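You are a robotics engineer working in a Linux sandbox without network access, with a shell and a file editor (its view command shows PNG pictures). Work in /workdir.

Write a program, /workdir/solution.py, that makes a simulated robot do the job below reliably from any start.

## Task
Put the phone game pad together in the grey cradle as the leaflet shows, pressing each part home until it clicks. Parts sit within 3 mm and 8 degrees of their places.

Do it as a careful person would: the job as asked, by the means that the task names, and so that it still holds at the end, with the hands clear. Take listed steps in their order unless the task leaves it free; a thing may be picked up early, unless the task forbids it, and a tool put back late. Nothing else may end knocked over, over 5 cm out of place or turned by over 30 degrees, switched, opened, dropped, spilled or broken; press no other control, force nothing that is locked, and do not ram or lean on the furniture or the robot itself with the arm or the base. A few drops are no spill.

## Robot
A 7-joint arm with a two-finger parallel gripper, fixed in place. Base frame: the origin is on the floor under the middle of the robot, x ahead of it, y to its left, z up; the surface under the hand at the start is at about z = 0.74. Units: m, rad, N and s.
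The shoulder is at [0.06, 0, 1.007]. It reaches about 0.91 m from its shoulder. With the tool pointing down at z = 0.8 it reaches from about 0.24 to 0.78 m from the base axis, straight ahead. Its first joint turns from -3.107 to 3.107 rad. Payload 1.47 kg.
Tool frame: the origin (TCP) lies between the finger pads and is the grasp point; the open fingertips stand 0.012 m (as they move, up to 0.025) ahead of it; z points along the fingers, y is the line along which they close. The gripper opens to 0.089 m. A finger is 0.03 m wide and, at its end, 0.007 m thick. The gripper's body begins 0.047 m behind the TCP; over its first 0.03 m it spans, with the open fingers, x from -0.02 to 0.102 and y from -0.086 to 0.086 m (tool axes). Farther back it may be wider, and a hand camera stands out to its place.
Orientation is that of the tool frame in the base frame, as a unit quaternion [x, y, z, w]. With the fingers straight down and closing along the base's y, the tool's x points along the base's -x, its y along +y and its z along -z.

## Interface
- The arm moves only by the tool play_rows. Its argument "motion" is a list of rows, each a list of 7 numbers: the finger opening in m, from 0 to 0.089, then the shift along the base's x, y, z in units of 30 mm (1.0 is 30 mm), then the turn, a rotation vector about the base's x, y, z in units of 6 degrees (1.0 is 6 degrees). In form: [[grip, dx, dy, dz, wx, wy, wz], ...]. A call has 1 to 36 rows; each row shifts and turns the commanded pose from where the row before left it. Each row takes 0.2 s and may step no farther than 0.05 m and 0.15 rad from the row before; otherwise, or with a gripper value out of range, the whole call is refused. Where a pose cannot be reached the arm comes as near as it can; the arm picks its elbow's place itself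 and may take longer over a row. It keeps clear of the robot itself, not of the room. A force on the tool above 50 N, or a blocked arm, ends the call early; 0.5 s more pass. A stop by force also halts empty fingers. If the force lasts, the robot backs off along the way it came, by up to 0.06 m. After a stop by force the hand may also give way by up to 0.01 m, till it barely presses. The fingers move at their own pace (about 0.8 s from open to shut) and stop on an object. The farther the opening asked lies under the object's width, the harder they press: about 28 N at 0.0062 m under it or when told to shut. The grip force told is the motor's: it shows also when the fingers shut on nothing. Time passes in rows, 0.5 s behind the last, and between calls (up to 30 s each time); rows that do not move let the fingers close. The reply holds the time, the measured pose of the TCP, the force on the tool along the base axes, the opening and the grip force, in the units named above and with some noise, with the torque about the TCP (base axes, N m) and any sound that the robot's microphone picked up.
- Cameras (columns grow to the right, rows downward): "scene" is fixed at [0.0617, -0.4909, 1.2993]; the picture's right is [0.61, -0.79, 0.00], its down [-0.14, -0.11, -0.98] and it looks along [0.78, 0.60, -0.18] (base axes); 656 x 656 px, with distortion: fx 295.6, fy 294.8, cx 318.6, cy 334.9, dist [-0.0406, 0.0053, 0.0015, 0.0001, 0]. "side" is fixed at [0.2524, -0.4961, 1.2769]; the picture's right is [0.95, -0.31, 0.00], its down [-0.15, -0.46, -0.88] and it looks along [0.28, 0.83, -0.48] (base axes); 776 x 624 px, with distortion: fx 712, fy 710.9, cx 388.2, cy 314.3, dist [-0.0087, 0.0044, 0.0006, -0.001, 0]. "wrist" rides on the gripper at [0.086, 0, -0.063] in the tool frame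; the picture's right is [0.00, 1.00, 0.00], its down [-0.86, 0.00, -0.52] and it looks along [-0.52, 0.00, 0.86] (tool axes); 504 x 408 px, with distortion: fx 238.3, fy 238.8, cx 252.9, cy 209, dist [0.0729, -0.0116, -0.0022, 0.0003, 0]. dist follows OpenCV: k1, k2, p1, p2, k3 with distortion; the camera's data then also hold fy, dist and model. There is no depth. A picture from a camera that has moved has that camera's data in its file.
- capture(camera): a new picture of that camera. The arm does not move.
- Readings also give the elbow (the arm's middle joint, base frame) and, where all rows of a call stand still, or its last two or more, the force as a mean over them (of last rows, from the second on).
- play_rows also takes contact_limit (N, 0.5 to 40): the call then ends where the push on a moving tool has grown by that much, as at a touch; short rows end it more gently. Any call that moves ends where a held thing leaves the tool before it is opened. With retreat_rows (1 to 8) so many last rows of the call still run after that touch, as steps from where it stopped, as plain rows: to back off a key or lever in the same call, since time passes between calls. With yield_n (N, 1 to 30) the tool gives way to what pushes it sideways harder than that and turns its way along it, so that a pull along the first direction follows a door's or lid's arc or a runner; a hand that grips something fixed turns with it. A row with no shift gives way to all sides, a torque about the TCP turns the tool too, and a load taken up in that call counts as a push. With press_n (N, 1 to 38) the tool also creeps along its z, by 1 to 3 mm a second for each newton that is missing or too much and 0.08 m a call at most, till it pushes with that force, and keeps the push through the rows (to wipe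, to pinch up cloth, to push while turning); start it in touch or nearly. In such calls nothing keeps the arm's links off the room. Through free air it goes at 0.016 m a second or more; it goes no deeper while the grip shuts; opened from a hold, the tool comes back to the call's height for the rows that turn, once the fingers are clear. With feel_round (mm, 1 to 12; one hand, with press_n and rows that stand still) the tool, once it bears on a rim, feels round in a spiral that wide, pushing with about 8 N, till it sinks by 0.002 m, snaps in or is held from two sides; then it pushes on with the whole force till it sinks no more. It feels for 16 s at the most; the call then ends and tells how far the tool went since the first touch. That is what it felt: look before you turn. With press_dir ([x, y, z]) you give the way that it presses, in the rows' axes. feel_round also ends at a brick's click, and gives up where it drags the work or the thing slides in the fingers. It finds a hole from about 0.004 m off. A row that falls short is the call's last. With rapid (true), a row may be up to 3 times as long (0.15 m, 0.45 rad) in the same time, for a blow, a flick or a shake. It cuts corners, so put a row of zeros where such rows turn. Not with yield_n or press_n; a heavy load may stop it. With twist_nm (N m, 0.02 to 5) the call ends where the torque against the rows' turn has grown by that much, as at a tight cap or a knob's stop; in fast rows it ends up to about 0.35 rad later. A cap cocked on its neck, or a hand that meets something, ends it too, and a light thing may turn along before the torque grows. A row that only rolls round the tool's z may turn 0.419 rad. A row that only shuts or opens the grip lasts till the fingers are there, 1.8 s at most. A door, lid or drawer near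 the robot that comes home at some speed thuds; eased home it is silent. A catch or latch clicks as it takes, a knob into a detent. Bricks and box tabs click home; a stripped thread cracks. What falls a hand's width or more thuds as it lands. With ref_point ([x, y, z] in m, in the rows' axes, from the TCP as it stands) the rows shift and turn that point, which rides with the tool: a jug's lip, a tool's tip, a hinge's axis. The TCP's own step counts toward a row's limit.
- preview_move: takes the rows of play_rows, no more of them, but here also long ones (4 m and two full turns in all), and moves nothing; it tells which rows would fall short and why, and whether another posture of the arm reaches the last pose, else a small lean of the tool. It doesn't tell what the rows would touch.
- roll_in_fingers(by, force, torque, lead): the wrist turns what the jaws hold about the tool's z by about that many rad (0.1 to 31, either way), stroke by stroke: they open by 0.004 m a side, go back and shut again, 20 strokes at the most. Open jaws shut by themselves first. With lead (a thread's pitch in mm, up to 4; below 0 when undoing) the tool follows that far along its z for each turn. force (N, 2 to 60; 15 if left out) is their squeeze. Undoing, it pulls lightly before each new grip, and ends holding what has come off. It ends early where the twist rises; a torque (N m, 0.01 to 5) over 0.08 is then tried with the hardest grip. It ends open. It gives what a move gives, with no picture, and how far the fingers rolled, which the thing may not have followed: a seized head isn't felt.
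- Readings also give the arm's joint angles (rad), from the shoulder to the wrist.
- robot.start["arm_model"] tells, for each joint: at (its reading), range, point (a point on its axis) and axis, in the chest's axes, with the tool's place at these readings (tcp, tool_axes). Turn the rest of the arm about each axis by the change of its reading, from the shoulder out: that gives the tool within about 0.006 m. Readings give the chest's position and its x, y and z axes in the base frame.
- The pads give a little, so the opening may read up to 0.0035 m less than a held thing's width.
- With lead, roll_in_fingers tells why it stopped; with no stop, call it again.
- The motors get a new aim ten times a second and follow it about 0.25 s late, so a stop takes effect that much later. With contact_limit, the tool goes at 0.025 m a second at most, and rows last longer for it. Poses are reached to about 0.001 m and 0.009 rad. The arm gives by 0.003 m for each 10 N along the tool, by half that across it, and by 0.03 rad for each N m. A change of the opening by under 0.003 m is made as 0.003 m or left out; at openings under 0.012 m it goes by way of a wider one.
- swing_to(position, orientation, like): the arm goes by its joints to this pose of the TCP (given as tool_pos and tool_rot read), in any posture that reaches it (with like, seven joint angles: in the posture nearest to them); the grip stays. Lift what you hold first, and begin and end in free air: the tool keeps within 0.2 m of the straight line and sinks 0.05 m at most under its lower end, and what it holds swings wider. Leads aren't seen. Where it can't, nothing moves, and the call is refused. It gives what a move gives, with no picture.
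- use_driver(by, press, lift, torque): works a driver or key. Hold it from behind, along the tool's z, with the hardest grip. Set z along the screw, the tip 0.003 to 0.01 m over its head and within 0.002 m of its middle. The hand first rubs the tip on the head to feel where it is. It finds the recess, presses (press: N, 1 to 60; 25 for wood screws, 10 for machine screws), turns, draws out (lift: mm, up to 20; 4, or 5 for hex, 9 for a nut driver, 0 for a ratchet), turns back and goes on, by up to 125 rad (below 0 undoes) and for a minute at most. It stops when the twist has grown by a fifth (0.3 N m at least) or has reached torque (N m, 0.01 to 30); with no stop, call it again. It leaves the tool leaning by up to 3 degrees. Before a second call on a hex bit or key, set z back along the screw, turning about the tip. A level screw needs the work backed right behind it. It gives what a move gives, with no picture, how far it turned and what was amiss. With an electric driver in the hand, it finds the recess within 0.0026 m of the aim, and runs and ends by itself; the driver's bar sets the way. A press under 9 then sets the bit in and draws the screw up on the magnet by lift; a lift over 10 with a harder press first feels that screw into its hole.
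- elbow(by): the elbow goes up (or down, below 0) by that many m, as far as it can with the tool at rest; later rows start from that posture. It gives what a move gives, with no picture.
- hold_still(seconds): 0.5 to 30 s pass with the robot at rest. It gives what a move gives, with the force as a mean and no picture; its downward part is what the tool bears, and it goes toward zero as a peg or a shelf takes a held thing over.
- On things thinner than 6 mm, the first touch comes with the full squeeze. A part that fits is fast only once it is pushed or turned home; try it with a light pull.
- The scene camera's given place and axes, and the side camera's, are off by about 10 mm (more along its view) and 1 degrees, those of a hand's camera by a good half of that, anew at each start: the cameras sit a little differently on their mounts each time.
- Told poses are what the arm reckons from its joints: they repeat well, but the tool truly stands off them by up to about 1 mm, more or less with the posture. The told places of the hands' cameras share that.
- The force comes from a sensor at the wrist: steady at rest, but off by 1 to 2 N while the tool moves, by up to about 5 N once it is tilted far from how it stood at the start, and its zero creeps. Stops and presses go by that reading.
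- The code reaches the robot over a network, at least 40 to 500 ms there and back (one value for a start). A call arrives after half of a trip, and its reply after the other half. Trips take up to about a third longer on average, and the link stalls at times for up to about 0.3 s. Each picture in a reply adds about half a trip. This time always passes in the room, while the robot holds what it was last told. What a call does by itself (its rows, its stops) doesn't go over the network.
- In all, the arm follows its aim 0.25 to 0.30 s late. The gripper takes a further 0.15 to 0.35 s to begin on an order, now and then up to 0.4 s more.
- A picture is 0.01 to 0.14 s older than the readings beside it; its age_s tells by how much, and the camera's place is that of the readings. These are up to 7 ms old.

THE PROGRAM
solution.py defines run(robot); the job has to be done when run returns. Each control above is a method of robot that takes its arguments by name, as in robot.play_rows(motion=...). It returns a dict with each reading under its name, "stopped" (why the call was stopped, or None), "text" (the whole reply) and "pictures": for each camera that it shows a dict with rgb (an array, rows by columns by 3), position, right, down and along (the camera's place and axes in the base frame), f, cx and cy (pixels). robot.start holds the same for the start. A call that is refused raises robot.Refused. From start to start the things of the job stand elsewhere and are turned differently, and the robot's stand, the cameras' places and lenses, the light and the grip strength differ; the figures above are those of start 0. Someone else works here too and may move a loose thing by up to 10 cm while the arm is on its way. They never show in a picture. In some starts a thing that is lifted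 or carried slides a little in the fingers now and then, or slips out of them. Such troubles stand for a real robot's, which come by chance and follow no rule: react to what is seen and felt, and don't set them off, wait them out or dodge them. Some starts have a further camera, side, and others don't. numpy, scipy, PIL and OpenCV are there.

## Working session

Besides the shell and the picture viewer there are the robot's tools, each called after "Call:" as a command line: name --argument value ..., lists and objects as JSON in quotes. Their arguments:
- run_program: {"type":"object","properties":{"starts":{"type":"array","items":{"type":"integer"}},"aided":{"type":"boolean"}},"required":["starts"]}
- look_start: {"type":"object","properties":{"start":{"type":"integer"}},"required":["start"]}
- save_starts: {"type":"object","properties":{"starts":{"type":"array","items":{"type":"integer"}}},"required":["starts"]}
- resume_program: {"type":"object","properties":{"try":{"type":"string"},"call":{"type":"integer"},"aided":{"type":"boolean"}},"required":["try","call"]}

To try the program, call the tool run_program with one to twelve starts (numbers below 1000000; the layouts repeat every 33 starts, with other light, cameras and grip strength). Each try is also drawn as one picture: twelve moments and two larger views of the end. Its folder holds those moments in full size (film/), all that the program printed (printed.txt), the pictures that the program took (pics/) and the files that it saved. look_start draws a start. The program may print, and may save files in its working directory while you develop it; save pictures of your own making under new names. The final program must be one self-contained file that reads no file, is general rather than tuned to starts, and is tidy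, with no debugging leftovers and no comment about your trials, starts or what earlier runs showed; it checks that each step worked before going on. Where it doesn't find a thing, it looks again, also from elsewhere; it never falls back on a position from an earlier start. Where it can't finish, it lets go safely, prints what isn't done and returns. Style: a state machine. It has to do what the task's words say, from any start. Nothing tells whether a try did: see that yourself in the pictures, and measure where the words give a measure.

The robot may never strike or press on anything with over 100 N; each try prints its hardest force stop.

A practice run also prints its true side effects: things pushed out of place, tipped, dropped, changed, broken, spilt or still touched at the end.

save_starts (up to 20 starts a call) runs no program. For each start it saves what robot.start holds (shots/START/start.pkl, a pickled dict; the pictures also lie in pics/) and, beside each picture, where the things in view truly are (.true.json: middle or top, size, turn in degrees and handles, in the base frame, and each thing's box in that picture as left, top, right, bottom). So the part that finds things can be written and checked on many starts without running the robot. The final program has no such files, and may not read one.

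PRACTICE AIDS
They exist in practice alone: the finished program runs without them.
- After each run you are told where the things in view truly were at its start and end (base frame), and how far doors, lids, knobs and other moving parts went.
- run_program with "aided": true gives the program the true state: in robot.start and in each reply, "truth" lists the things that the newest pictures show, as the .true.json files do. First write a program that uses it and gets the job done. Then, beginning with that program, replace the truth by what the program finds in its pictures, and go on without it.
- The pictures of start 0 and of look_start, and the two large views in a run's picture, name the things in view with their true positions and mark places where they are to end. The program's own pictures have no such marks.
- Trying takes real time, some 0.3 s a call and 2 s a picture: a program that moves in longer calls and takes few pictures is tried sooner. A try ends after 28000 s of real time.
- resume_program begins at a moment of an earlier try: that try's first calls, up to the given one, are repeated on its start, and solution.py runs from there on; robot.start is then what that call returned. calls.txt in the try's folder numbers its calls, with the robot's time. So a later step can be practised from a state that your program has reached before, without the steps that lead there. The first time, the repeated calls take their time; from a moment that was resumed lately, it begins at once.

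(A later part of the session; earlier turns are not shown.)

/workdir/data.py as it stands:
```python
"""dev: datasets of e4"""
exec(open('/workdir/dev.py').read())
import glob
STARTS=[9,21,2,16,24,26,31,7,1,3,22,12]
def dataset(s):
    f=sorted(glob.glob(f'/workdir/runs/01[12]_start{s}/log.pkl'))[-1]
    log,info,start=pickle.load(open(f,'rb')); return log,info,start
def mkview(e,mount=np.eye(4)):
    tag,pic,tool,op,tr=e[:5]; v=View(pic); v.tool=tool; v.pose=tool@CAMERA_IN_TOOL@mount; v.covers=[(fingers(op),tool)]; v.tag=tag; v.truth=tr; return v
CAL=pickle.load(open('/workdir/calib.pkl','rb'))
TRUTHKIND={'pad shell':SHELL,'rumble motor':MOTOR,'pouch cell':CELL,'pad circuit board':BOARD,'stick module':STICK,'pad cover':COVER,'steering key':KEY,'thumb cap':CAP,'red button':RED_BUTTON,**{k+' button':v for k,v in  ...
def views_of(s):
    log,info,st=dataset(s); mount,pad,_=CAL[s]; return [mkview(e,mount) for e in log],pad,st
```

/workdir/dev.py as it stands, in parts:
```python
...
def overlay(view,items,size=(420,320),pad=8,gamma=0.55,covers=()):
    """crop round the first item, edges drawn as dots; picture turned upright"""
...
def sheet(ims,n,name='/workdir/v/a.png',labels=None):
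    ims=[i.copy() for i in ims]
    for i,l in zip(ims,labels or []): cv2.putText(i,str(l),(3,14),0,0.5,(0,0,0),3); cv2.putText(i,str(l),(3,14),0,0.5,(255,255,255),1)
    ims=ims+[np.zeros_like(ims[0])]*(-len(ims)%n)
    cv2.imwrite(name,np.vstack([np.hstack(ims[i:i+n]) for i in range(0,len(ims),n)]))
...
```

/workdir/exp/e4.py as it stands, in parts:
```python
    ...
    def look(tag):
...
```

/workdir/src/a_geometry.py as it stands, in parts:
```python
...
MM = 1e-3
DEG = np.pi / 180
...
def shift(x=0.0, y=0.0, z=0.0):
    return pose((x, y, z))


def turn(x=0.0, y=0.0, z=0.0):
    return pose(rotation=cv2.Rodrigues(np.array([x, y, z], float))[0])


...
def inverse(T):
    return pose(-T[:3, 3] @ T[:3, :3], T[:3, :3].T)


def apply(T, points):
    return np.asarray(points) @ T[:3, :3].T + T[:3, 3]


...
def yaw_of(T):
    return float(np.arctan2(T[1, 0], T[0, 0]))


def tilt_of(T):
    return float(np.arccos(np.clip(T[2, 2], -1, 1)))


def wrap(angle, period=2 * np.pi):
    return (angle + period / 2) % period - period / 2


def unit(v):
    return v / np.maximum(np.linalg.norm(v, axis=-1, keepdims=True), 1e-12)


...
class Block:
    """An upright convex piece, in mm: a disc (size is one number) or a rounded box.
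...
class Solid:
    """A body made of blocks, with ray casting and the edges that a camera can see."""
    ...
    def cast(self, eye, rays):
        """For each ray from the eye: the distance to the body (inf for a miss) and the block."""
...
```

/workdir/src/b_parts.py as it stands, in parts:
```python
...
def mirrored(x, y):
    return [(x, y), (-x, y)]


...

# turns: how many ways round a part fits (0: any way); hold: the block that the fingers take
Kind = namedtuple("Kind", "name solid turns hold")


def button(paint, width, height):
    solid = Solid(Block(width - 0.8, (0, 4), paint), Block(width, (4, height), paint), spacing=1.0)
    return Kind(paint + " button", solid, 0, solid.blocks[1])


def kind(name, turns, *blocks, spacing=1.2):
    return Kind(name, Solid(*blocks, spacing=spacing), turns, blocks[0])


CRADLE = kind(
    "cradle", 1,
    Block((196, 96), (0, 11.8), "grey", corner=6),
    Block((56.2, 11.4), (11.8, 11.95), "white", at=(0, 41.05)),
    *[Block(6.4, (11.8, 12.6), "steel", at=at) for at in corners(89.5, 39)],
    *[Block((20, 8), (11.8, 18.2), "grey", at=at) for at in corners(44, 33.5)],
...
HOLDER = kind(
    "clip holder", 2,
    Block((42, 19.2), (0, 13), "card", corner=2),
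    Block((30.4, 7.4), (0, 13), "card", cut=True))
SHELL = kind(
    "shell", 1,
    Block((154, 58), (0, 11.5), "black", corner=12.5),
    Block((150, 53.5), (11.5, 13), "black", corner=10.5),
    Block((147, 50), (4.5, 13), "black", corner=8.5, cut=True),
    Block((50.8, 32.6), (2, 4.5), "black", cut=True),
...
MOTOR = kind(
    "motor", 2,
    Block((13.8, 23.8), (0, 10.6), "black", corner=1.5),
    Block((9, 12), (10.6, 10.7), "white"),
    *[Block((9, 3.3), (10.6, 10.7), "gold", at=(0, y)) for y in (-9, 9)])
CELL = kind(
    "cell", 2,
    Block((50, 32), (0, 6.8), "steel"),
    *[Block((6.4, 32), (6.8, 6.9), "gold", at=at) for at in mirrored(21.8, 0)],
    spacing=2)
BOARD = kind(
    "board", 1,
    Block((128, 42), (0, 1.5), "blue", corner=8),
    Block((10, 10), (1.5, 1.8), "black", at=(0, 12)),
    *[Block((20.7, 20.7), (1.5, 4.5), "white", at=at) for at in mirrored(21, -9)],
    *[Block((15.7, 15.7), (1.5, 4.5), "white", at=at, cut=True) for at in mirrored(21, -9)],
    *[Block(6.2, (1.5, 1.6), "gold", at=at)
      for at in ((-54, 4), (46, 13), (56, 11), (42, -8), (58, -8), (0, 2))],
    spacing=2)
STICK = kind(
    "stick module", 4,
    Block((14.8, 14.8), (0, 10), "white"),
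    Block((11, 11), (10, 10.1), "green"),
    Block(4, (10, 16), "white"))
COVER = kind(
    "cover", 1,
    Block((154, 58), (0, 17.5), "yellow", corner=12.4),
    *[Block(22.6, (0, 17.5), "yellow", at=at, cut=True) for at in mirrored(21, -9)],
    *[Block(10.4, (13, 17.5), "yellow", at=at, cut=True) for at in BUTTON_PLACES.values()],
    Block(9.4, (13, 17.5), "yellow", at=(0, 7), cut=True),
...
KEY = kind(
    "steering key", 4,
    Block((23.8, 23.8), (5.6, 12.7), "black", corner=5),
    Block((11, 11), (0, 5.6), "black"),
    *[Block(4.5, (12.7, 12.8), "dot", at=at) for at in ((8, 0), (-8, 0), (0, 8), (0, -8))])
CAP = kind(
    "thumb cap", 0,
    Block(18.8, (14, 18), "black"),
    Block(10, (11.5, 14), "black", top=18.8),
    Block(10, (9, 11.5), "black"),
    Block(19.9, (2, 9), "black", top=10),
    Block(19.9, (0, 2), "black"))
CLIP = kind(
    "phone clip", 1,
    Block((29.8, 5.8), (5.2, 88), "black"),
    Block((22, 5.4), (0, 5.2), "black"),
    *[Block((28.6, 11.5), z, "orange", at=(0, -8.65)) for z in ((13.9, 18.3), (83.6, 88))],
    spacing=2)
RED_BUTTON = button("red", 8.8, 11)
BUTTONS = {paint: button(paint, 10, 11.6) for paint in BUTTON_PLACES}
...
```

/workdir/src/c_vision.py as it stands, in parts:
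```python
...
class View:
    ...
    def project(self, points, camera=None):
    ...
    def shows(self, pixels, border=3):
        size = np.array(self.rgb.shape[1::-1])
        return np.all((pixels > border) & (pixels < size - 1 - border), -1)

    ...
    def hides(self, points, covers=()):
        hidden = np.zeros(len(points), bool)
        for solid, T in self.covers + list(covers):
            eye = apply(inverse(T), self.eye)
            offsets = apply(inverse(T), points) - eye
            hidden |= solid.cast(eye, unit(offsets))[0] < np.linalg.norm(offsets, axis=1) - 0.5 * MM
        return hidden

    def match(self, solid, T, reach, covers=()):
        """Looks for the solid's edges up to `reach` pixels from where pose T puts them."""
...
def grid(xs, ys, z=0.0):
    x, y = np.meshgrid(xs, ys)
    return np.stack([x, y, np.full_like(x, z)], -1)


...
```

View /workdir/v/a.png

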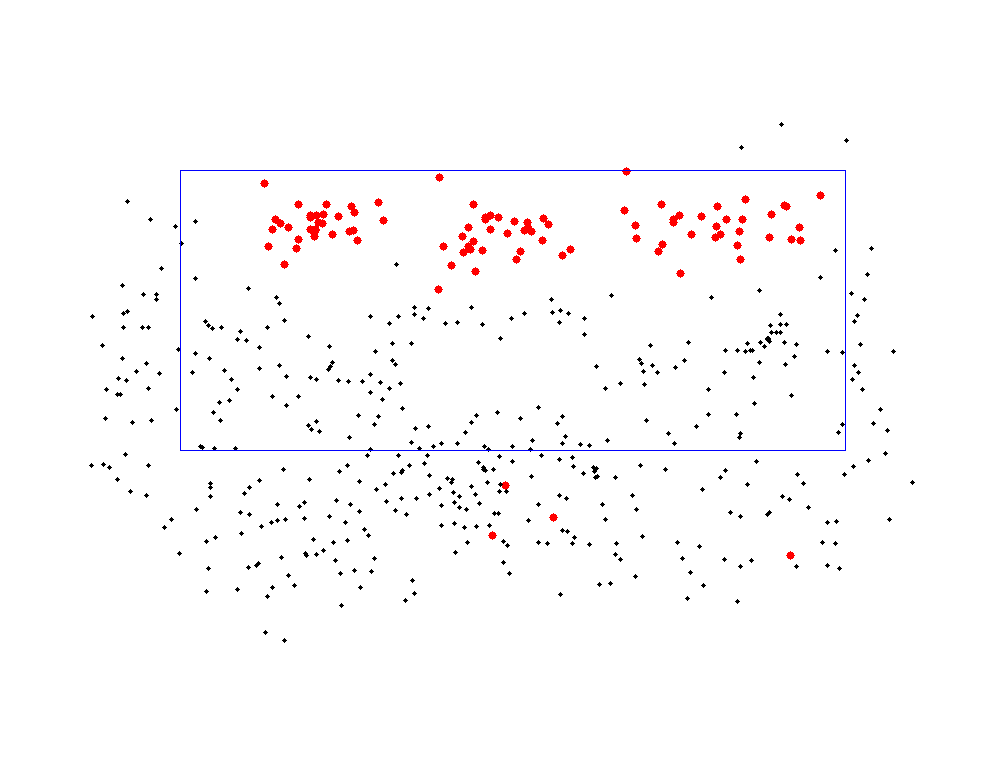

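```bash
cd /workdir && python - <<'EOF'
s=open('src/b_parts.py').read()
s=s.replace('"gold"','"yellow"').replace('"dot"','"grey"').replace('Block((50, 32), (0, 6.8), "steel")','Block((50, 32), (0, 6.8), "white")').replace('"steel"','"white"')
s=s.replace('''# turns: how many ways round a part fits (0: any way); hold: the block that the fingers take
Kind = namedtuple("Kind", "name solid turns hold")


def button(paint, width, height):
    solid = Solid(Block(width - 0.8, (0, 4), paint), Block(width, (4, height), paint), spacing=1.0)
    return Kind(paint + " button", solid, 0, solid.blocks[1])


def kind(name, turns, *blocks, spacing=1.2):
    return Kind(name, Solid(*blocks, spacing=spacing), turns, blocks[0])

''','''UPRIGHT, UPSIDE_DOWN = np.eye(4), turn(x=np.pi)
ON_FRONT, ON_BACK, ON_END = turn(x=np.pi / 2), turn(x=-np.pi / 2), turn(y=np.pi / 2)


class Kind:
    """A kind of part. The fingers take it by its first block.

    turns: how many ways round it fits (0: any way); rests: how it can lie on the bench;
    floors: the heights in mm of what it may lie on (bench, card, riser).
    """

    def __init__(self, name, turns, *blocks, spacing=1.2, rests=(UPRIGHT,), floors=(0, 4)):
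        self.name, self.turns, self.rests = name, turns, rests
        self.solid = Solid(*blocks, spacing=spacing)
        self.floors = np.array(floors) * MM

    def resting(self, rest, place, yaw):
        """Its pose when it lies on a point with its middle above it."""
        centre = apply(rest, self.solid.centre)
        return shift(*place) @ turn(z=yaw) @ shift(*-centre[:2], -apply(rest, self.solid.hull)[:, 2].min()) @ rest

    def yaws(self, rest, step):
        """The yaws at which a resting pose looks different."""
        period = 2 * np.pi if abs(rest[2, 2]) < 0.99 else 2 * np.pi / self.turns if self.turns else step
        return np.arange(0, period - 1e-6, step)


def button(paint, width, height):
    return Kind(paint + " button", 0, Block(width, (4, height), paint), Block(width - 0.8, (0, 4), paint),
                spacing=1.0, rests=(UPRIGHT, ON_FRONT))

''').replace('= kind(','= Kind(')
s=s.replace('''    Block((42, 19.2), (0, 13), "card", corner=2),
    Block((30.4, 7.4), (0, 13), "card", cut=True))''','''    Block((42, 19.2), (0, 13), "wood", corner=2),
    Block((30.4, 7.4), (0, 13), "shade", cut=True),
    floors=(4,))
LEAFLET = Kind("leaflet", 1, Block((430, 305), (-2, 0), "print", at=(0, 152.5)), spacing=10)''')
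s=s.replace('''at=(0, y)) for y in (-9, 9)])''','''at=(0, y)) for y in (-9, 9)],
    rests=(UPRIGHT, ON_END, ON_FRONT, UPSIDE_DOWN))''')
s=s.replace('''for at in mirrored(21.8, 0)],
    spacing=2)''','''for at in mirrored(21.8, 0)],
    spacing=2, floors=(0, 4, 12))''')
s=s.replace('''(58, -8), (0, 2))],
    spacing=2)''','''(58, -8), (0, 2))],
    spacing=2, floors=(0, 4, 12))''')
s=s.replace('''    Block(4, (10, 16), "white"))''','''    Block(4, (10, 16), "white"),
    rests=(UPRIGHT, ON_FRONT))''')
s=s.replace('''(0, 8), (0, -8))])''','''(0, 8), (0, -8))],
    rests=(UPRIGHT, turn(x=40 * DEG), UPSIDE_DOWN))''')
s=s.replace('''    Block(19.9, (0, 2), "black"))''','''    Block(19.9, (0, 2), "black"),
    rests=(UPRIGHT, ON_FRONT, UPSIDE_DOWN))''')
s=s.replace('''(83.6, 88))],
    spacing=2)''','''(83.6, 88))],
    spacing=2, rests=(ON_FRONT, ON_BACK, ON_END, inverse(ON_END)))''')
open('src/b_parts.py','w').write(s)
EOF
cat > src/c2_search.py <<'EOF'


# ---------------------------------------------------------------- finding parts by their paints

# Relative to the cradle's grey: warmth, greenness and log brightness, and their spreads along
# the hue, across the hue and in brightness
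PAINTS = {
    "mat": (-0.42, 0.0, -0.4, 0.1, 0.03, 0.3),
    "wood": (0.47, 0.08, 0.35, 0.1, 0.03, 0.33),
    "shade": (0.33, 0.06, -1.2, 0.15, 0.05, 0.4),
    "black": (0.02, 0.0, -0.95, 0.11, 0.04, 0.5),
    "grey": (0.0, 0.0, 0.05, 0.06, 0.02, 0.3),
    "white": (0.12, 0.01, 0.55, 0.09, 0.025, 0.35),
    "blue": (-1.1, -0.06, -0.3, 0.22, 0.05, 0.35),
    "green": (-0.25, 0.52, -0.2, 0.18, 0.1, 0.4),
    "teal": (-0.8, 0.5, -0.5, 0.3, 0.13, 0.6),
    "purple": (-0.2, -0.55, -0.4, 0.2, 0.12, 0.7),
    "red": (1.35, -0.5, -0.5, 0.38, 0.12, 0.6),
    "orange": (1.55, 0.08, -0.3, 0.35, 0.09, 0.6),
    "yellow": (1.3, 0.42, 0.2, 0.3, 0.07, 0.4),
}

Thing = namedtuple("Thing", "kind pose")


def middle(thing):
    return apply(thing.pose, thing.kind.solid.centre)


def solids(things):
    return [(thing.kind.solid, thing.pose) for thing in things]


def cradle_grey(views, pad):
    plate = apply(pad, grid(np.linspace(-0.07, 0.07, 15), np.linspace(-0.025, 0.025, 6), 0.012))
    return np.nanmedian([view.sample(view.rgb, plate, (np.nan,) * 3) for view in views], (0, 1, 2))


class Evidence:
    """How much better each paint explains a view's pixels than the bench and the known things."""

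    def __init__(self, view, grey, known=()):
        self.view = view
        red, green, blue = np.log(cv2.GaussianBlur(view.rgb, None, 0.6) / grey + 0.12).transpose(2, 0, 1)
        warmth, greenness, light = red - blue, green - (red + blue) / 2, (red + green + blue) / 3
        self.odds = {}
        for paint, (a, b, c, *spreads) in PAINTS.items():
            cos, sin = unit(np.array([a, b] if np.hypot(a, b) > 0.2 else [1, 0.17])).tolist()
            offsets = (cos * (warmth - a) + sin * (greenness - b),
                       cos * (greenness - b) - sin * (warmth - a), light - c)
            squares = sum((offset / spread) ** 2 for offset, spread in zip(offsets, spreads))
            self.odds[paint] = -4.5 * np.log1p(squares / 6) - float(np.log(np.prod(spreads)))
        self.explained = np.maximum(self.odds["mat"], self.odds["wood"])
        self.least = np.full_like(self.explained, -1)
        self.images = {}
        for solid, T in view.covers + solids(known):
            self.explain(solid, T)

    def explain(self, solid, T):
        mask = np.zeros(self.least.shape, np.uint8)
        for block in solid.blocks:
            if not block.cut:
                outline = cv2.convexHull(self.view.project(apply(T, block.vertices)).round().astype(np.int32))
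                cv2.fillConvexPoly(mask, outline, 1)
                cv2.polylines(mask, [outline], True, 1, 3)
        mask = mask > 0
        for paint in {block.paint for block in solid.blocks}:
            odds = self.odds[paint][mask] if paint in PAINTS else 99
            self.explained[mask] = np.maximum(self.explained[mask], odds)
        self.least[mask] = 0
        self.images = {}

    def sample(self, paint, points):
        """From -1 to 1 for a grid of points; 0 where the view does not tell."""
        if paint not in self.images:
            self.images[paint] = np.maximum(np.tanh((self.odds[paint] - self.explained) / 3), self.least)
        return self.view.sample(self.images[paint], points, 0)

    def weigh(self, solid, T, offsets):
        """The evidence under a solid's image at each offset, and the area of that image."""
        eye = apply(inverse(T), self.view.eye)
        sight = solid.centre - eye
        across = np.linalg.svd(sight[None])[2][1:]
        spans = (solid.hull - solid.centre) @ across.T
        steps = (np.arange(18) + 0.5) / 18
        sizes = np.ptp(spans, axis=0) * 1.1
        fan = grid(steps, steps)[..., :2].reshape(-1, 2) * sizes + spans.min(0) * 1.1
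        rays = unit(sight + fan @ across)
        depth, block = solid.cast(eye, rays)
        total = np.zeros(len(offsets))
        for paint in set(solid.paints[block[block >= 0]]):
            hit = solid.paints[block] == paint
            total += self.sample(paint, apply(T, eye + rays[hit] * depth[hit, None]) + offsets[:, None]).sum(1)
        cell = np.prod(sizes) / len(rays)
        return total * cell, np.sum(block >= 0) * cell


Match = namedtuple("Match", "pose amount share")


def best_match(solid, poses, evidences, offsets=np.zeros((1, 3))):
    """The pose and offset with the most evidence; `share` is its part of what there could be."""
    best = None
    for T in poses:
        amounts, areas = zip(*[evidence.weigh(solid, T, offsets) for evidence in evidences])
        amount = np.mean(amounts, 0)
        if best is None or amount.max() > best.amount:
            best = Match(shift(*offsets[amount.argmax()]) @ T, amount.max(), amount.max() / np.mean(areas))
    return best


def square(span, count, heights=(0,)):
    steps = np.linspace(-span, span, count)
    return np.vstack([grid(steps, steps, z).reshape(-1, 3) for z in heights])


def search(kind, rest, place, evidences, span):
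    """The best way for a part to lie in one resting pose within a span of a place."""
    solid = kind.solid
    step = (10 if solid.radius > 0.02 else 20) * DEG
    count = 2 * int(span / max(1.5 * MM, solid.radius / 12)) + 3
    found = best_match(solid, [kind.resting(rest, place, yaw) for yaw in kind.yaws(rest, step)],
                       evidences, square(span, count, [kind.floors.mean()])).pose
    centre = apply(found, solid.centre)
    about = [shift(*centre) @ turn(z=k * step / 3) @ shift(*-centre) @ found for k in range(-2, 3)]
    return best_match(solid, about, evidences, square(3 * span / count, 7, kind.floors - kind.floors.mean()))


def spots(kind, evidences, pad, area, count):
    """The places on the bench where the kind's paints are thickest."""
    solid, cell = kind.solid, 2 * MM
    size = np.sort(apply(kind.rests[0], solid.high - solid.low)[:2] ** 2) ** 0.5
    ground = apply(pad, grid(*[np.arange(low, high, cell) for low, high in area], kind.floors.mean() + 8 * MM))
    paints = {block.paint for block in solid.blocks if block.paint != "wood"}
    total = sum(np.max([evidence.sample(paint, ground) for paint in paints], 0) for evidence in evidences)
    seen = sum(evidence.view.shows(evidence.view.project(ground)) for evidence in evidences)
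    heat = cv2.GaussianBlur((total / np.maximum(seen, 2)).astype(np.float32), None, size[0] / cell / 3.5)
    places = []
    for _ in range(count):
        row, column = np.unravel_index(heat.argmax(), heat.shape)
        places.append(np.r_[ground[row, column, :2], pad[2, 3]])
        cv2.circle(heat, (int(column), int(row)), int(size[1] * 0.7 / cell), -1, -1)
    return places, (size[1] - size[0]) / 2 + 0.2 * size[0] + 2 * MM


def clearest(evidences, point, count):
    """The views that show a point best."""
    def badness(evidence):
        view = evidence.view
        hidden = not view.shows(view.project(point), 20) or view.hides(point[None])[0]
        return np.linalg.norm(point - view.eye) + hidden
    ranked = sorted(evidences, key=badness)[:count]
    return ranked[:1] + [evidence for evidence in ranked[1:] if badness(evidence) < 1]


def find(kind, evidences, pad, area):
    """The likeliest pose of a part of this kind anywhere in an area of the bench."""
    places, span = spots(kind, evidences, pad, area, 4)
    matches = [search(kind, rest, place, clearest(evidences, place, 3), span)
               for place in places for rest in kind.rests]
    return max(matches, key=lambda match: match.amount * abs(match.share))


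def find_leaflet(evidences, pad):
    """The leaflet stands behind the mat, where the bench does not show."""
    xs = np.arange(-0.4, 0.4, 2 * MM)
    strip = apply(pad, grid(xs, np.arange(0.24, 0.27, 2 * MM)))
    covered = sum(evidence.sample("white", strip) + evidence.sample("black", strip) for evidence in evidences)
    seen = sum(evidence.view.shows(evidence.view.project(strip)) for evidence in evidences)
    profile = (covered / np.maximum(seen, 1)).mean(0)
    x = xs[np.convolve(profile - profile.mean(), np.ones(215), "same").argmax()]
    return Thing(LEAFLET, pad @ shift(x, 0.228) @ turn(x=61 * DEG))
EOF
cat > t6.py <<'EOF'
exec(open('data.py').read())
import time,sys
ORDER=[SHELL,COVER,BOARD,CELL,CLIP,KEY,MOTOR,MOTOR,CAP,CAP,STICK,STICK,HOLDER,RED_BUTTON,*BUTTONS.values()]
AREA=((-0.44,0.42),(-0.32,0.27))
res={}
for s in [int(a) for a in sys.argv[1:]] or STARTS:
    V,pad,st=views_of(s); t0=time.time(); grey=cradle_grey(V[:9],pad)
    S=[v for v in V if v.tag=='survey']; E=[Evidence(v,grey,[Thing(CRADLE,pad)]) for v in S]
    things=[find_leaflet(E,pad)]
    for e in E: e.explain(LEAFLET.solid,things[0].pose)
    tr=[t for v in S for t in v.truth]; row=[]
    for k in ORDER:
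        m=find(k,E,pad,AREA); th=Thing(k,m.pose); things.append(th)
        for e in E: e.explain(k.solid,m.pose)
        c=[t for t in tr if TRUTHKIND.get(t['name']) is k]
        d=''
        if c:
            t=min(c,key=lambda t:np.linalg.norm(middle(th)-t['centre'])); d=np.linalg.norm(middle(th)-t['centre'])*1000
            d=('' if d<3 else f' D{d:.0f}')+('' if abs(tilt_of(m.pose)/DEG-t['tilt'])<25 else f" T{tilt_of(m.pose)/DEG:.0f}/{t['tilt']:.0f}")
            if k.turns and t['tilt']<20 and abs(wrap(yaw_of(m.pose)-t['yaw']*DEG,2*np.pi/k.turns))>8*DEG: d+=f" Y{wrap(yaw_of(m.pose)-t['yaw']*DEG,2*np.pi/k.turns)/DEG:.0f}"
        row.append(f'{k.name.split()[-1][:4] if "butt" not in k.name else k.name[:3]} {m.share:.2f}{d}')
    print(s,round(time.time()-t0),'|'.join(row),flush=True)
    pickle.dump([(t.kind.name,t.pose) for t in things],open(f'/tmp/things{s}.pkl','wb'))
EOF
export OMP_NUM_THREADS=1; (python t6.py 9 21 2 16 24 26 > /tmp/o1 2>&1 &) ; python t6.py 31 7 1 3 22 12; sleep 5; cat /tmp/o1
```

```text
31 51 shel 0.64 D3|cove 0.89 D4|boar 0.49|cell 0.62|clip 0.79|key 0.78|moto 0.77 D155 T90/0 Y-23|moto 0.69 D135 T90/15 Y86|cap 0.33 D201|cap 0.22 D165|modu -0.11 D223 Y-38|modu -0.17 D202 Y-38|hold 0.00|red 0.76 D266 T90/0|ora 0.59 D251|tea 0.98 D674|whi 0.94 D666 T90/0|pur 0.65 D737 T90/0
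7 47 shel 0.67 D4|cove 0.88 D5|boar 0.61|cell 0.62|clip 0.71|key 0.67 D3 T40/0|moto 0.77 D324 T180/90|moto 0.67 T180/90|cap 0.44|cap 0.32 D326 T90/0|modu -0.17 D295 Y-18|modu -0.24 D358 Y-11|hold 0.00|red 0.72 D292 T90/0|ora 0.91|tea 0.98 D431 T90/0|whi 0.78 D551 T90/0|pur 0.72 D525 T90/0
1 61 shel 0.86|cove 0.92|boar 0.60|cell 0.62|clip 0.70|key 0.66|moto 0.73 D224 T90/0 Y41|moto 0.75 D193 T90/0 Y34|cap 0.42 D404 T180/0|cap 0.37 D432 T180/0|modu -0.22 D303 Y-33|modu -0.22 D305 Y-39|hold 0.00|red 0.73 D431 T90/0|ora 0.72|tea 0.98 D471 T90/0|whi 0.95 D505 T90/0|pur 0.80
3 63 shel 0.75 D6|cove 0.95 D6|boar 0.42|cell 0.60|clip 0.74|key 0.66 T40/0|moto 0.63 D186 T180/0|moto 0.66 D310 T180/0 Y-47|cap 0.27 D379 T90/0|cap 0.21 D337 T90/0|modu -0.17 D233|modu -0.07 D259 Y13|hold 0.00|red 0.75|ora 0.87|tea 0.98 D709 T90/0|whi 0.77 D68 T90/0|pur 0.73
22 58 shel 0.63 Y179|cove 0.89 D7|boar 0.59|cell 0.57|clip 0.77|key 0.87|moto 0.70 D440 T90/0 Y83|moto 0.52 D391 T90/0 Y-73|cap 0.56|cap 0.28 D195 T90/0|modu -0.14 D200 Y10|modu -0.14 D196 Y-40|hold 0.00|red 0.91 D364 T90/0|ora 0.91|tea 1.00 D688 T90/0|whi 0.72 D749 T90/0|pur 0.79 D771 T90/0
12 60 shel 0.65 D26 Y178|cove 0.59 D5|boar 0.45|cell 0.56|clip 0.84|key 0.74 D4 T180/0|moto 0.67 D122 T90/0 Y-33|moto 0.71 D370 T90/0 Y14|cap 0.31 D88 T90/0|cap 0.29 D149 T90/0|modu -0.25 D276|modu -0.26 D292|hold 0.00|red 0.94|ora 0.80|tea 0.98 D603 T90/0|whi 0.91 D502 T90/0|pur 0.69 D519 T90/0
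9 60 shel 0.49 D4|cove 0.93 D4|boar 0.46|cell 0.50|clip 0.77|key 0.68|moto 0.83 D137 T90/0 Y-11|moto 0.81 D336 T90/0 Y-58|cap 0.29 D430|cap 0.26 D473 T90/0|modu -0.27 D269 Y37|modu -0.24 D242 Y30|hold 0.00|red 0.90 D586|ora 0.79 D503|tea 0.98 D513 T90/0|whi 0.83 D613|pur 0.84
21 54 shel 0.70|cove 0.96|boar 0.61|cell 0.62|clip 0.73|key 0.73 T40/0|moto 0.74 D386 T90/0 Y11|moto 0.69 D555 T90/0 Y-42|cap 0.38 D180 T90/0|cap 0.28 D282 T90/0|modu -0.17 D247 Y-43|modu -0.22 D239 Y27|hold 0.00|red 0.96 D699 T90/0|ora 0.95|tea 0.98 D561 T90/0|whi 0.77 D342 T90/0|pur 0.99
2 62 shel 0.59 D4 Y180|cove 0.93 D8|boar 0.56|cell 0.57|clip 0.70|key 0.83|moto 0.77 D96 T90/0 Y72|moto 0.78 D283 T90/0 Y19|cap 0.34 D485|cap 0.31 D517|modu -0.21 D337 Y8|modu -0.22 D342 Y35|hold 0.00|red 0.95|ora 0.77|tea 0.98 D758 T90/0|whi 0.93 D470 T90/0|pur 0.66 D485 T90/0
16 64 shel 0.54 D5 Y180|cove 0.74|boar 0.55|cell 0.62|clip 0.72|key 0.70|moto 0.70 D136 T180/0 Y-78|moto 0.73 D333 T90/0 Y82|cap 0.32 D129 T90/0|cap 0.24 D304 T180/0|modu -0.24 D404 Y35|modu -0.24 D437 Y-35|hold 0.00|red 0.82 D302|ora 0.95|tea 0.99 D564|whi 0.64 D616 T90/0|pur 0.76 D316 T90/0
24 60 shel 0.68 D7|cove 0.88 D4|boar 0.55|cell 0.67|clip 0.73|key 0.72 T180/0|moto 0.90 D364 T90/0 Y17|moto 0.47 D324 T90/0 Y24|cap 0.64|cap 0.25 D524|modu -0.25 D228 Y44|modu -0.26 D246 Y44|hold 0.00|red 0.88 D521 T90/0|ora 0.80|tea 0.98 D715 T90/0|whi 0.91 D515 T90/0|pur 0.86
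```

```bash
cd /workdir && cat > t7.py <<'EOF'
exec(open('data.py').read())
ims=[]
COL={'mat':(90,50,20),'wood':(130,170,200),'shade':(30,60,90),'black':(0,0,0),'grey':(128,128,128),'white':(255,255,255),'blue':(255,60,0),'green':(0,200,0),'teal':(200,200,0),'purple':(200,0,150),'red':(0,0,255),'orange':(0,120,255),'yellow':(0,230,255)}
for s in (9,16,31,7,3,12):
    V,pad,st=views_of(s); grey=cradle_grey(V[:9],pad); S=[v for v in V if v.tag=='survey']; E=[Evidence(v,grey) for v in S]
    tr={}
    for v in S:
        for t in v.truth: tr[(t['name'],round(t['centre'][0],2),round(t['centre'][1],2))]=t
    a=[];b=[]
    for name,n in (('rumble motor',2),('stick module',2),('thumb cap',2),('steering key',1),('white button',1),('red button',1),('teal button',1),('purple button',1),('orange button',1)):
        for t in ([t for t in tr.values() if t['name']==name]*2)[:n]:
            e=clearest(E,np.array(t['centre']),1)[0]; c=e.view.project(np.array(t['centre']))
            A=np.array([[-3,0,57+3*c[0]],[0,-3,57+3*c[1]]])
            lab=np.array([COL[p] for p in PAINTS],np.uint8)[np.argmax([e.odds[p] for p in PAINTS],0)]
            a.append(cv2.warpAffine(e.view.rgb[...,::-1].astype(np.uint8),A,(114,114),flags=cv2.INTER_CUBIC)); b.append(cv2.warpAffine(lab,A,(114,114),flags=cv2.INTER_NEAREST))
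    ims+=a+b
sheet(ims,12)
EOF
OMP_NUM_THREADS=1 python t7.py
```

```text
(no output)
```

View /workdir/v/a.png

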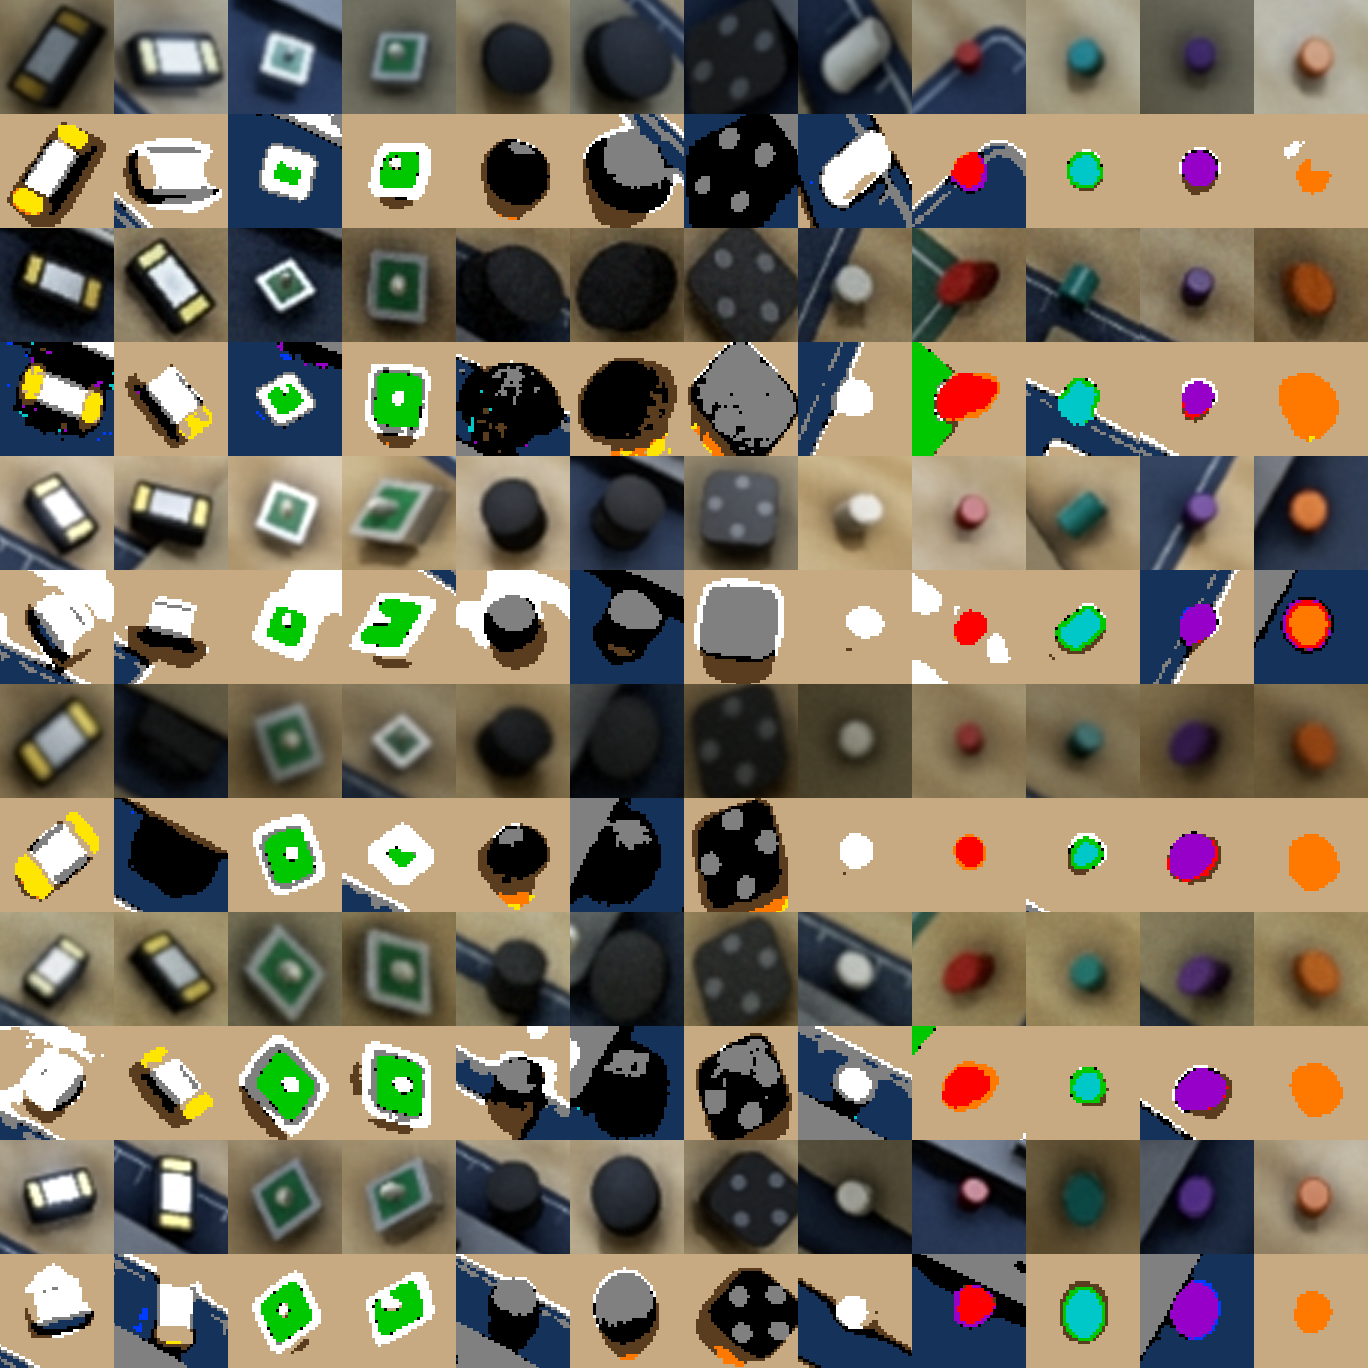

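```bash
cd /workdir && python - <<'EOF'
s=open('src/c2_search.py').read()
i=s.index('PAINTS = {'); j=s.index('Thing = namedtuple')
s=s[:i]+'''PAINTS = {
    "mat": [(-0.42, 0.0, -0.4, 0.1, 0.03, 0.3)],
    "wood": [(0.47, 0.08, 0.35, 0.1, 0.03, 0.33), (0.3, 0.05, 0.68, 0.06, 0.025, 0.15)],
    "shade": [(0.33, 0.06, -1.2, 0.15, 0.05, 0.4)],
    "black": [(0.02, 0.0, -0.9, 0.11, 0.04, 0.45), (0.25, 0.04, -1.3, 0.15, 0.05, 0.45)],
    "grey": [(0.0, 0.0, 0.05, 0.06, 0.02, 0.3)],
    "white": [(0.1, 0.01, 0.55, 0.09, 0.025, 0.35)],
    "blue": [(-1.1, -0.06, -0.3, 0.22, 0.05, 0.35)],
    "green": [(-0.23, 0.48, -0.2, 0.18, 0.1, 0.4)],
    "teal": [(-0.8, 0.5, -0.5, 0.3, 0.13, 0.6)],
    "purple": [(-0.2, -0.55, -0.4, 0.2, 0.12, 0.7)],
    "red": [(1.35, -0.5, -0.5, 0.38, 0.12, 0.6), (0.65, -0.2, 0.3, 0.2, 0.07, 0.3)],
    "orange": [(1.55, 0.08, -0.3, 0.35, 0.09, 0.6), (0.85, 0.0, 0.5, 0.2, 0.05, 0.25)],
    "yellow": [(1.3, 0.42, 0.2, 0.3, 0.07, 0.4), (0.6, 0.18, 0.75, 0.15, 0.04, 0.3)],
}

'''+s[j:]
i=s.index('        red, green, blue = np.log'); j=s.index('        self.explained = np.maximum(self.odds["mat"]')
s=s[:i]+'''        red, green, blue = np.log(cv2.GaussianBlur(view.rgb, None, 0.6) / grey + 0.12).transpose(2, 0, 1)
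        tones = red - blue, green - (red + blue) / 2, (red + green + blue) / 3
        self.odds = {paint: np.max([log_likelihood(tones, look[:3], look[3:]) for look in looks], 0)
                     for paint, looks in PAINTS.items()}
'''+s[j:]
s=s.replace('''class Evidence:''','''def log_likelihood(tones, mean, spreads):
    cos, sin = unit(np.array(mean[:2] if np.hypot(*mean[:2]) > 0.2 else [1, 0.17])).tolist()
    warmth, greenness, light = (tone - value for tone, value in zip(tones, mean))
    offsets = cos * warmth + sin * greenness, cos * greenness - sin * warmth, light
    squares = sum((offset / spread) ** 2 for offset, spread in zip(offsets, spreads))
    return -4.5 * np.log1p(squares / 6) - float(np.log(np.prod(spreads)))


class Evidence:''')
i=s.index('    def weigh('); j=s.index('def square(')
s=s[:i]+'''    def weigh(self, solid, T, offsets, fineness):
        """The area of a solid's image, and for each offset the evidence in it less that round it."""
        eye = apply(inverse(T), self.view.eye)
        sight = solid.centre - eye
        spans = solid.hull - solid.centre
        spans -= np.outer(spans @ unit(sight), unit(sight))
        across = np.linalg.svd(spans, full_matrices=False)[2][:2]
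        low = (spans @ across.T).min(0) * 1.1 - 3 * MM
        size = (spans @ across.T).max(0) * 1.1 + 3 * MM - low
        cell = np.sqrt(np.prod(size)) / fineness
        fan = grid(*[start + np.arange(cell / 2, length, cell) for start, length in zip(low, size)])
        rays = unit(sight + fan[..., :2].reshape(-1, 2) @ across)
        depth, block = solid.cast(eye, rays)
        inside = block >= 0
        points = apply(T, eye + rays * np.where(inside, depth, np.linalg.norm(sight))[:, None]) + offsets[:, None]
        total = -np.maximum(0, self.sample(solid.paints[0], points[:, ~inside])).sum(1)
        for paint in set(solid.paints[block[inside]]):
            total += self.sample(paint, points[:, solid.paints[block] == paint]).sum(1)
        return inside.sum() * cell ** 2, total * cell ** 2


Match = namedtuple("Match", "pose amount share")


def best_match(solid, poses, evidences, offsets=np.zeros((1, 3)), fineness=18):
    """The pose and offset with the most evidence; `share` is its part of what there could be."""
    best = None
    for T in poses:
        areas, amounts = zip(*[evidence.weigh(solid, T, offsets, fineness) for evidence in evidences])
        amount = np.mean(amounts, 0)
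        if best is None or amount.max() > best.amount:
            best = Match(shift(*offsets[amount.argmax()]) @ T, amount.max(), amount.max() / np.mean(areas))
    return best


'''+s[j:]
s=s.replace('''    heat = cv2.GaussianBlur((total / np.maximum(seen, 2)).astype(np.float32), None, size[0] / cell / 3.5)
''','''    mean = np.maximum(0, total / np.maximum(seen, 2)).astype(np.float32)
    heat = cv2.GaussianBlur(mean, None, size[0] / cell / 3.5) - cv2.GaussianBlur(mean, None, size[1] / cell / 1.5)
''')
i=s.index('    places, span = spots(kind'); j=s.index('def find_leaflet')
s=s[:i]+'''    places, span = spots(kind, evidences, pad, area, 3 if kind.solid.radius > 0.025 else 6)
    matches = []
    for rest in kind.rests:
        matches += [search(kind, rest, place, clearest(evidences, place, 3), span) for place in places]
        best = max(matches, key=lambda match: match.amount * abs(match.share))
        if best.share > 0.35:
            break
    return best


'''+s[j:]
open('src/c2_search.py','w').write(s)
EOF
sed -i 's/CLIP,KEY,MOTOR,MOTOR,CAP,CAP,STICK,STICK/CLIP,KEY,STICK,STICK,CAP,CAP,MOTOR,MOTOR/' t6.py
cat > par.sh <<'EOF'
#!/bin/bash
export OMP_NUM_THREADS=1
python $1 9 21 2 16 24 26 > /tmp/o1 2>&1 &
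python $1 31 7 1 3 22 12; wait; cat /tmp/o1
EOF
chmod +x par.sh; ./par.sh t6.py
```

```text
31 86 shel 0.60 D4|cove 0.85|boar 0.54|cell 0.47|clip 0.68|key 0.68 Y8|modu 0.09 D242 T90/0 Y22|modu 0.11 D460 T90/0 Y-11|cap 0.71|cap 0.50|moto 0.45 D287 T90/0 Y50|moto 0.38 D392 T90/0|hold 0.00|red 0.80|ora 0.61|tea 0.79 D255 T0/90|whi 0.33 D656 T90/0|pur 0.81 D5
7 80 shel 0.65 D4|cove 0.75 Y-176|boar 0.60|cell 0.53|clip 0.64|key 0.70|modu 0.15 D5|modu -0.06 D397 Y19|cap 0.64|cap 0.57|moto 0.61|moto 0.40 D61|hold 0.00|red 0.79|ora 0.76|tea 0.52 D79|whi 0.44 D550|pur 0.67
1 72 shel 0.83|cove 0.92|boar 0.66|cell 0.56|clip 0.64|key 0.74|modu 0.39|modu 0.30 D3|cap 0.74|cap 0.72|moto 0.46 D295 T90/0 Y-66|moto 0.37|hold 0.00|red 0.80|ora 0.83|tea 0.78|whi 0.43 D149|pur 0.75
3 79 shel 0.72 D6|cove 0.88 D3|boar 0.51|cell 0.56|clip 0.68|key 0.68 D3|modu 0.29 D129 T90/0 Y-16|modu 0.15 D198 T90/0 Y38|cap 0.60 D5|cap 0.56|moto 0.41 D274 T90/0 Y-59|moto 0.31 D245 T180/0 Y-72|hold 0.00|red 0.76|ora 0.82|tea 0.56 D217|whi 0.57|pur 0.70
22 87 shel 0.71 D4 Y179|cove 0.84 D6|boar 0.62|cell 0.38|clip 0.64|key 0.75|modu 0.44|modu 0.12 D171 T90/0 Y24|cap 0.71|cap 0.70|moto 0.39|moto 0.53 D395 T90/0 Y34|hold 0.00|red 0.81|ora 0.76|tea 0.83|whi 0.42 D684 T90/0|pur 0.76
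12 83 shel 0.63 D20 Y178|cove 0.55|boar 0.23 Y179|cell 0.39|clip 0.71|key 0.79|modu 0.15|modu 0.18 D98 T90/0 Y21|cap 0.66|cap 0.62|moto 0.31 D213 T180/0 Y-73|moto 0.30 D233 T180/0 Y-60|hold 0.00|red 0.70 D313|ora 0.70 D311|tea 0.68|whi 0.34 D495 T90/0|pur 0.56 D5
9 97 shel 0.48 D5 Y-178|cove 0.89|boar 0.56|cell 0.21 D252 Y63|clip 0.49|key 0.55 Y11|modu -0.09 D290 Y-43|modu 0.12 D4 Y10|cap 0.74|cap 0.69|moto 0.38 D199 T90/0 Y-46|moto 0.36 D206 T90/0 Y-46|hold 0.00|red 0.73|ora 0.82|tea 0.74 D254|whi 0.29 D512|pur 0.79
21 67 shel 0.77|cove 0.91|boar 0.59|cell 0.62|clip 0.62|key 0.78|modu 0.46|modu 0.42 D4|cap 0.72|cap 0.65|moto 0.37|moto 0.42 D384 T90/0 Y-61|hold 0.00|red 0.62 D526|ora 0.81|tea 0.76|whi 0.64|pur 0.39 T0/90
2 69 shel 0.56 D5|cove 0.91|boar 0.55|cell 0.51|clip 0.62|key 0.75|modu 0.24 Y-12|modu 0.19|cap 0.76|cap 0.73|moto 0.41|moto 0.36|hold 0.00|red 0.69 D86 T0/90|ora 0.87|tea 0.50|whi 0.12|pur 0.62
16 62 shel 0.50 D6|cove 0.68 D3|boar 0.53|cell 0.64 D3|clip 0.72|key 0.73|modu 0.12|modu 0.30|cap 0.78|cap 0.66|moto 0.40|moto 0.45|hold 0.00|red 0.73 D302|ora 0.77|tea 0.58 T0/90|whi 0.29|pur 0.60
24 94 shel 0.64 D5 Y-178|cove 0.83|boar 0.60|cell 0.56|clip 0.80|key 0.76|modu 0.23|modu 0.19 D108 T90/0 Y32|cap 0.84|cap 0.79|moto 0.43|moto 0.45 D324 T90/0 Y-56|hold 0.00|red 0.84|ora 0.72 D73 T0/90|tea 0.62|whi 0.18 D272 T90/0|pur 0.83
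26 69 shel 0.62 D5 Y-178|cove 0.90|boar 0.48|cell 0.45|clip 0.68|key 0.63|modu 0.32 D4|modu 0.20|cap 0.77|cap 0.60|moto 0.53|moto 0.36|hold 0.00|red 0.76|ora 0.80|tea 0.74 D158 T0/90|whi 0.37|pur 0.75
```

```bash
cd /workdir && cat > t7.py <<'EOF'
exec(open('data.py').read())
KINDS={k.name:k for k in [*TRUTHKIND.values(),CLIP,HOLDER,LEAFLET]}
ims=[];lab=[]
for s in STARTS:
    V,pad,st=views_of(s); S=[v for v in V if v.tag=='survey']; tr=[t for v in S for t in v.truth]
    class E: pass
    Es=[]
    for v in S: e=E(); e.view=v; Es.append(e)
    for name,T in pickle.load(open(f'/tmp/things{s}.pkl','rb'))[1:]:
        k=KINDS[name]; th=Thing(k,T); c=[t for t in tr if TRUTHKIND.get(t['name']) is k]
        if c and min(np.linalg.norm(middle(th)-t['centre']) for t in c)>0.015:
            ims.append(overlay(clearest(Es,middle(th),1)[0].view,[(k.solid,T)],size=(170,150),pad=16,gamma=0.7)); lab.append(f'{s} {name[:6]} '+str((apply(inverse(pad),middle(th))[:2]*100).round().astype(int)))
sheet(ims,8,labels=lab)
EOF
OMP_NUM_THREADS=1 python t7.py
```

```text
(no output)
```

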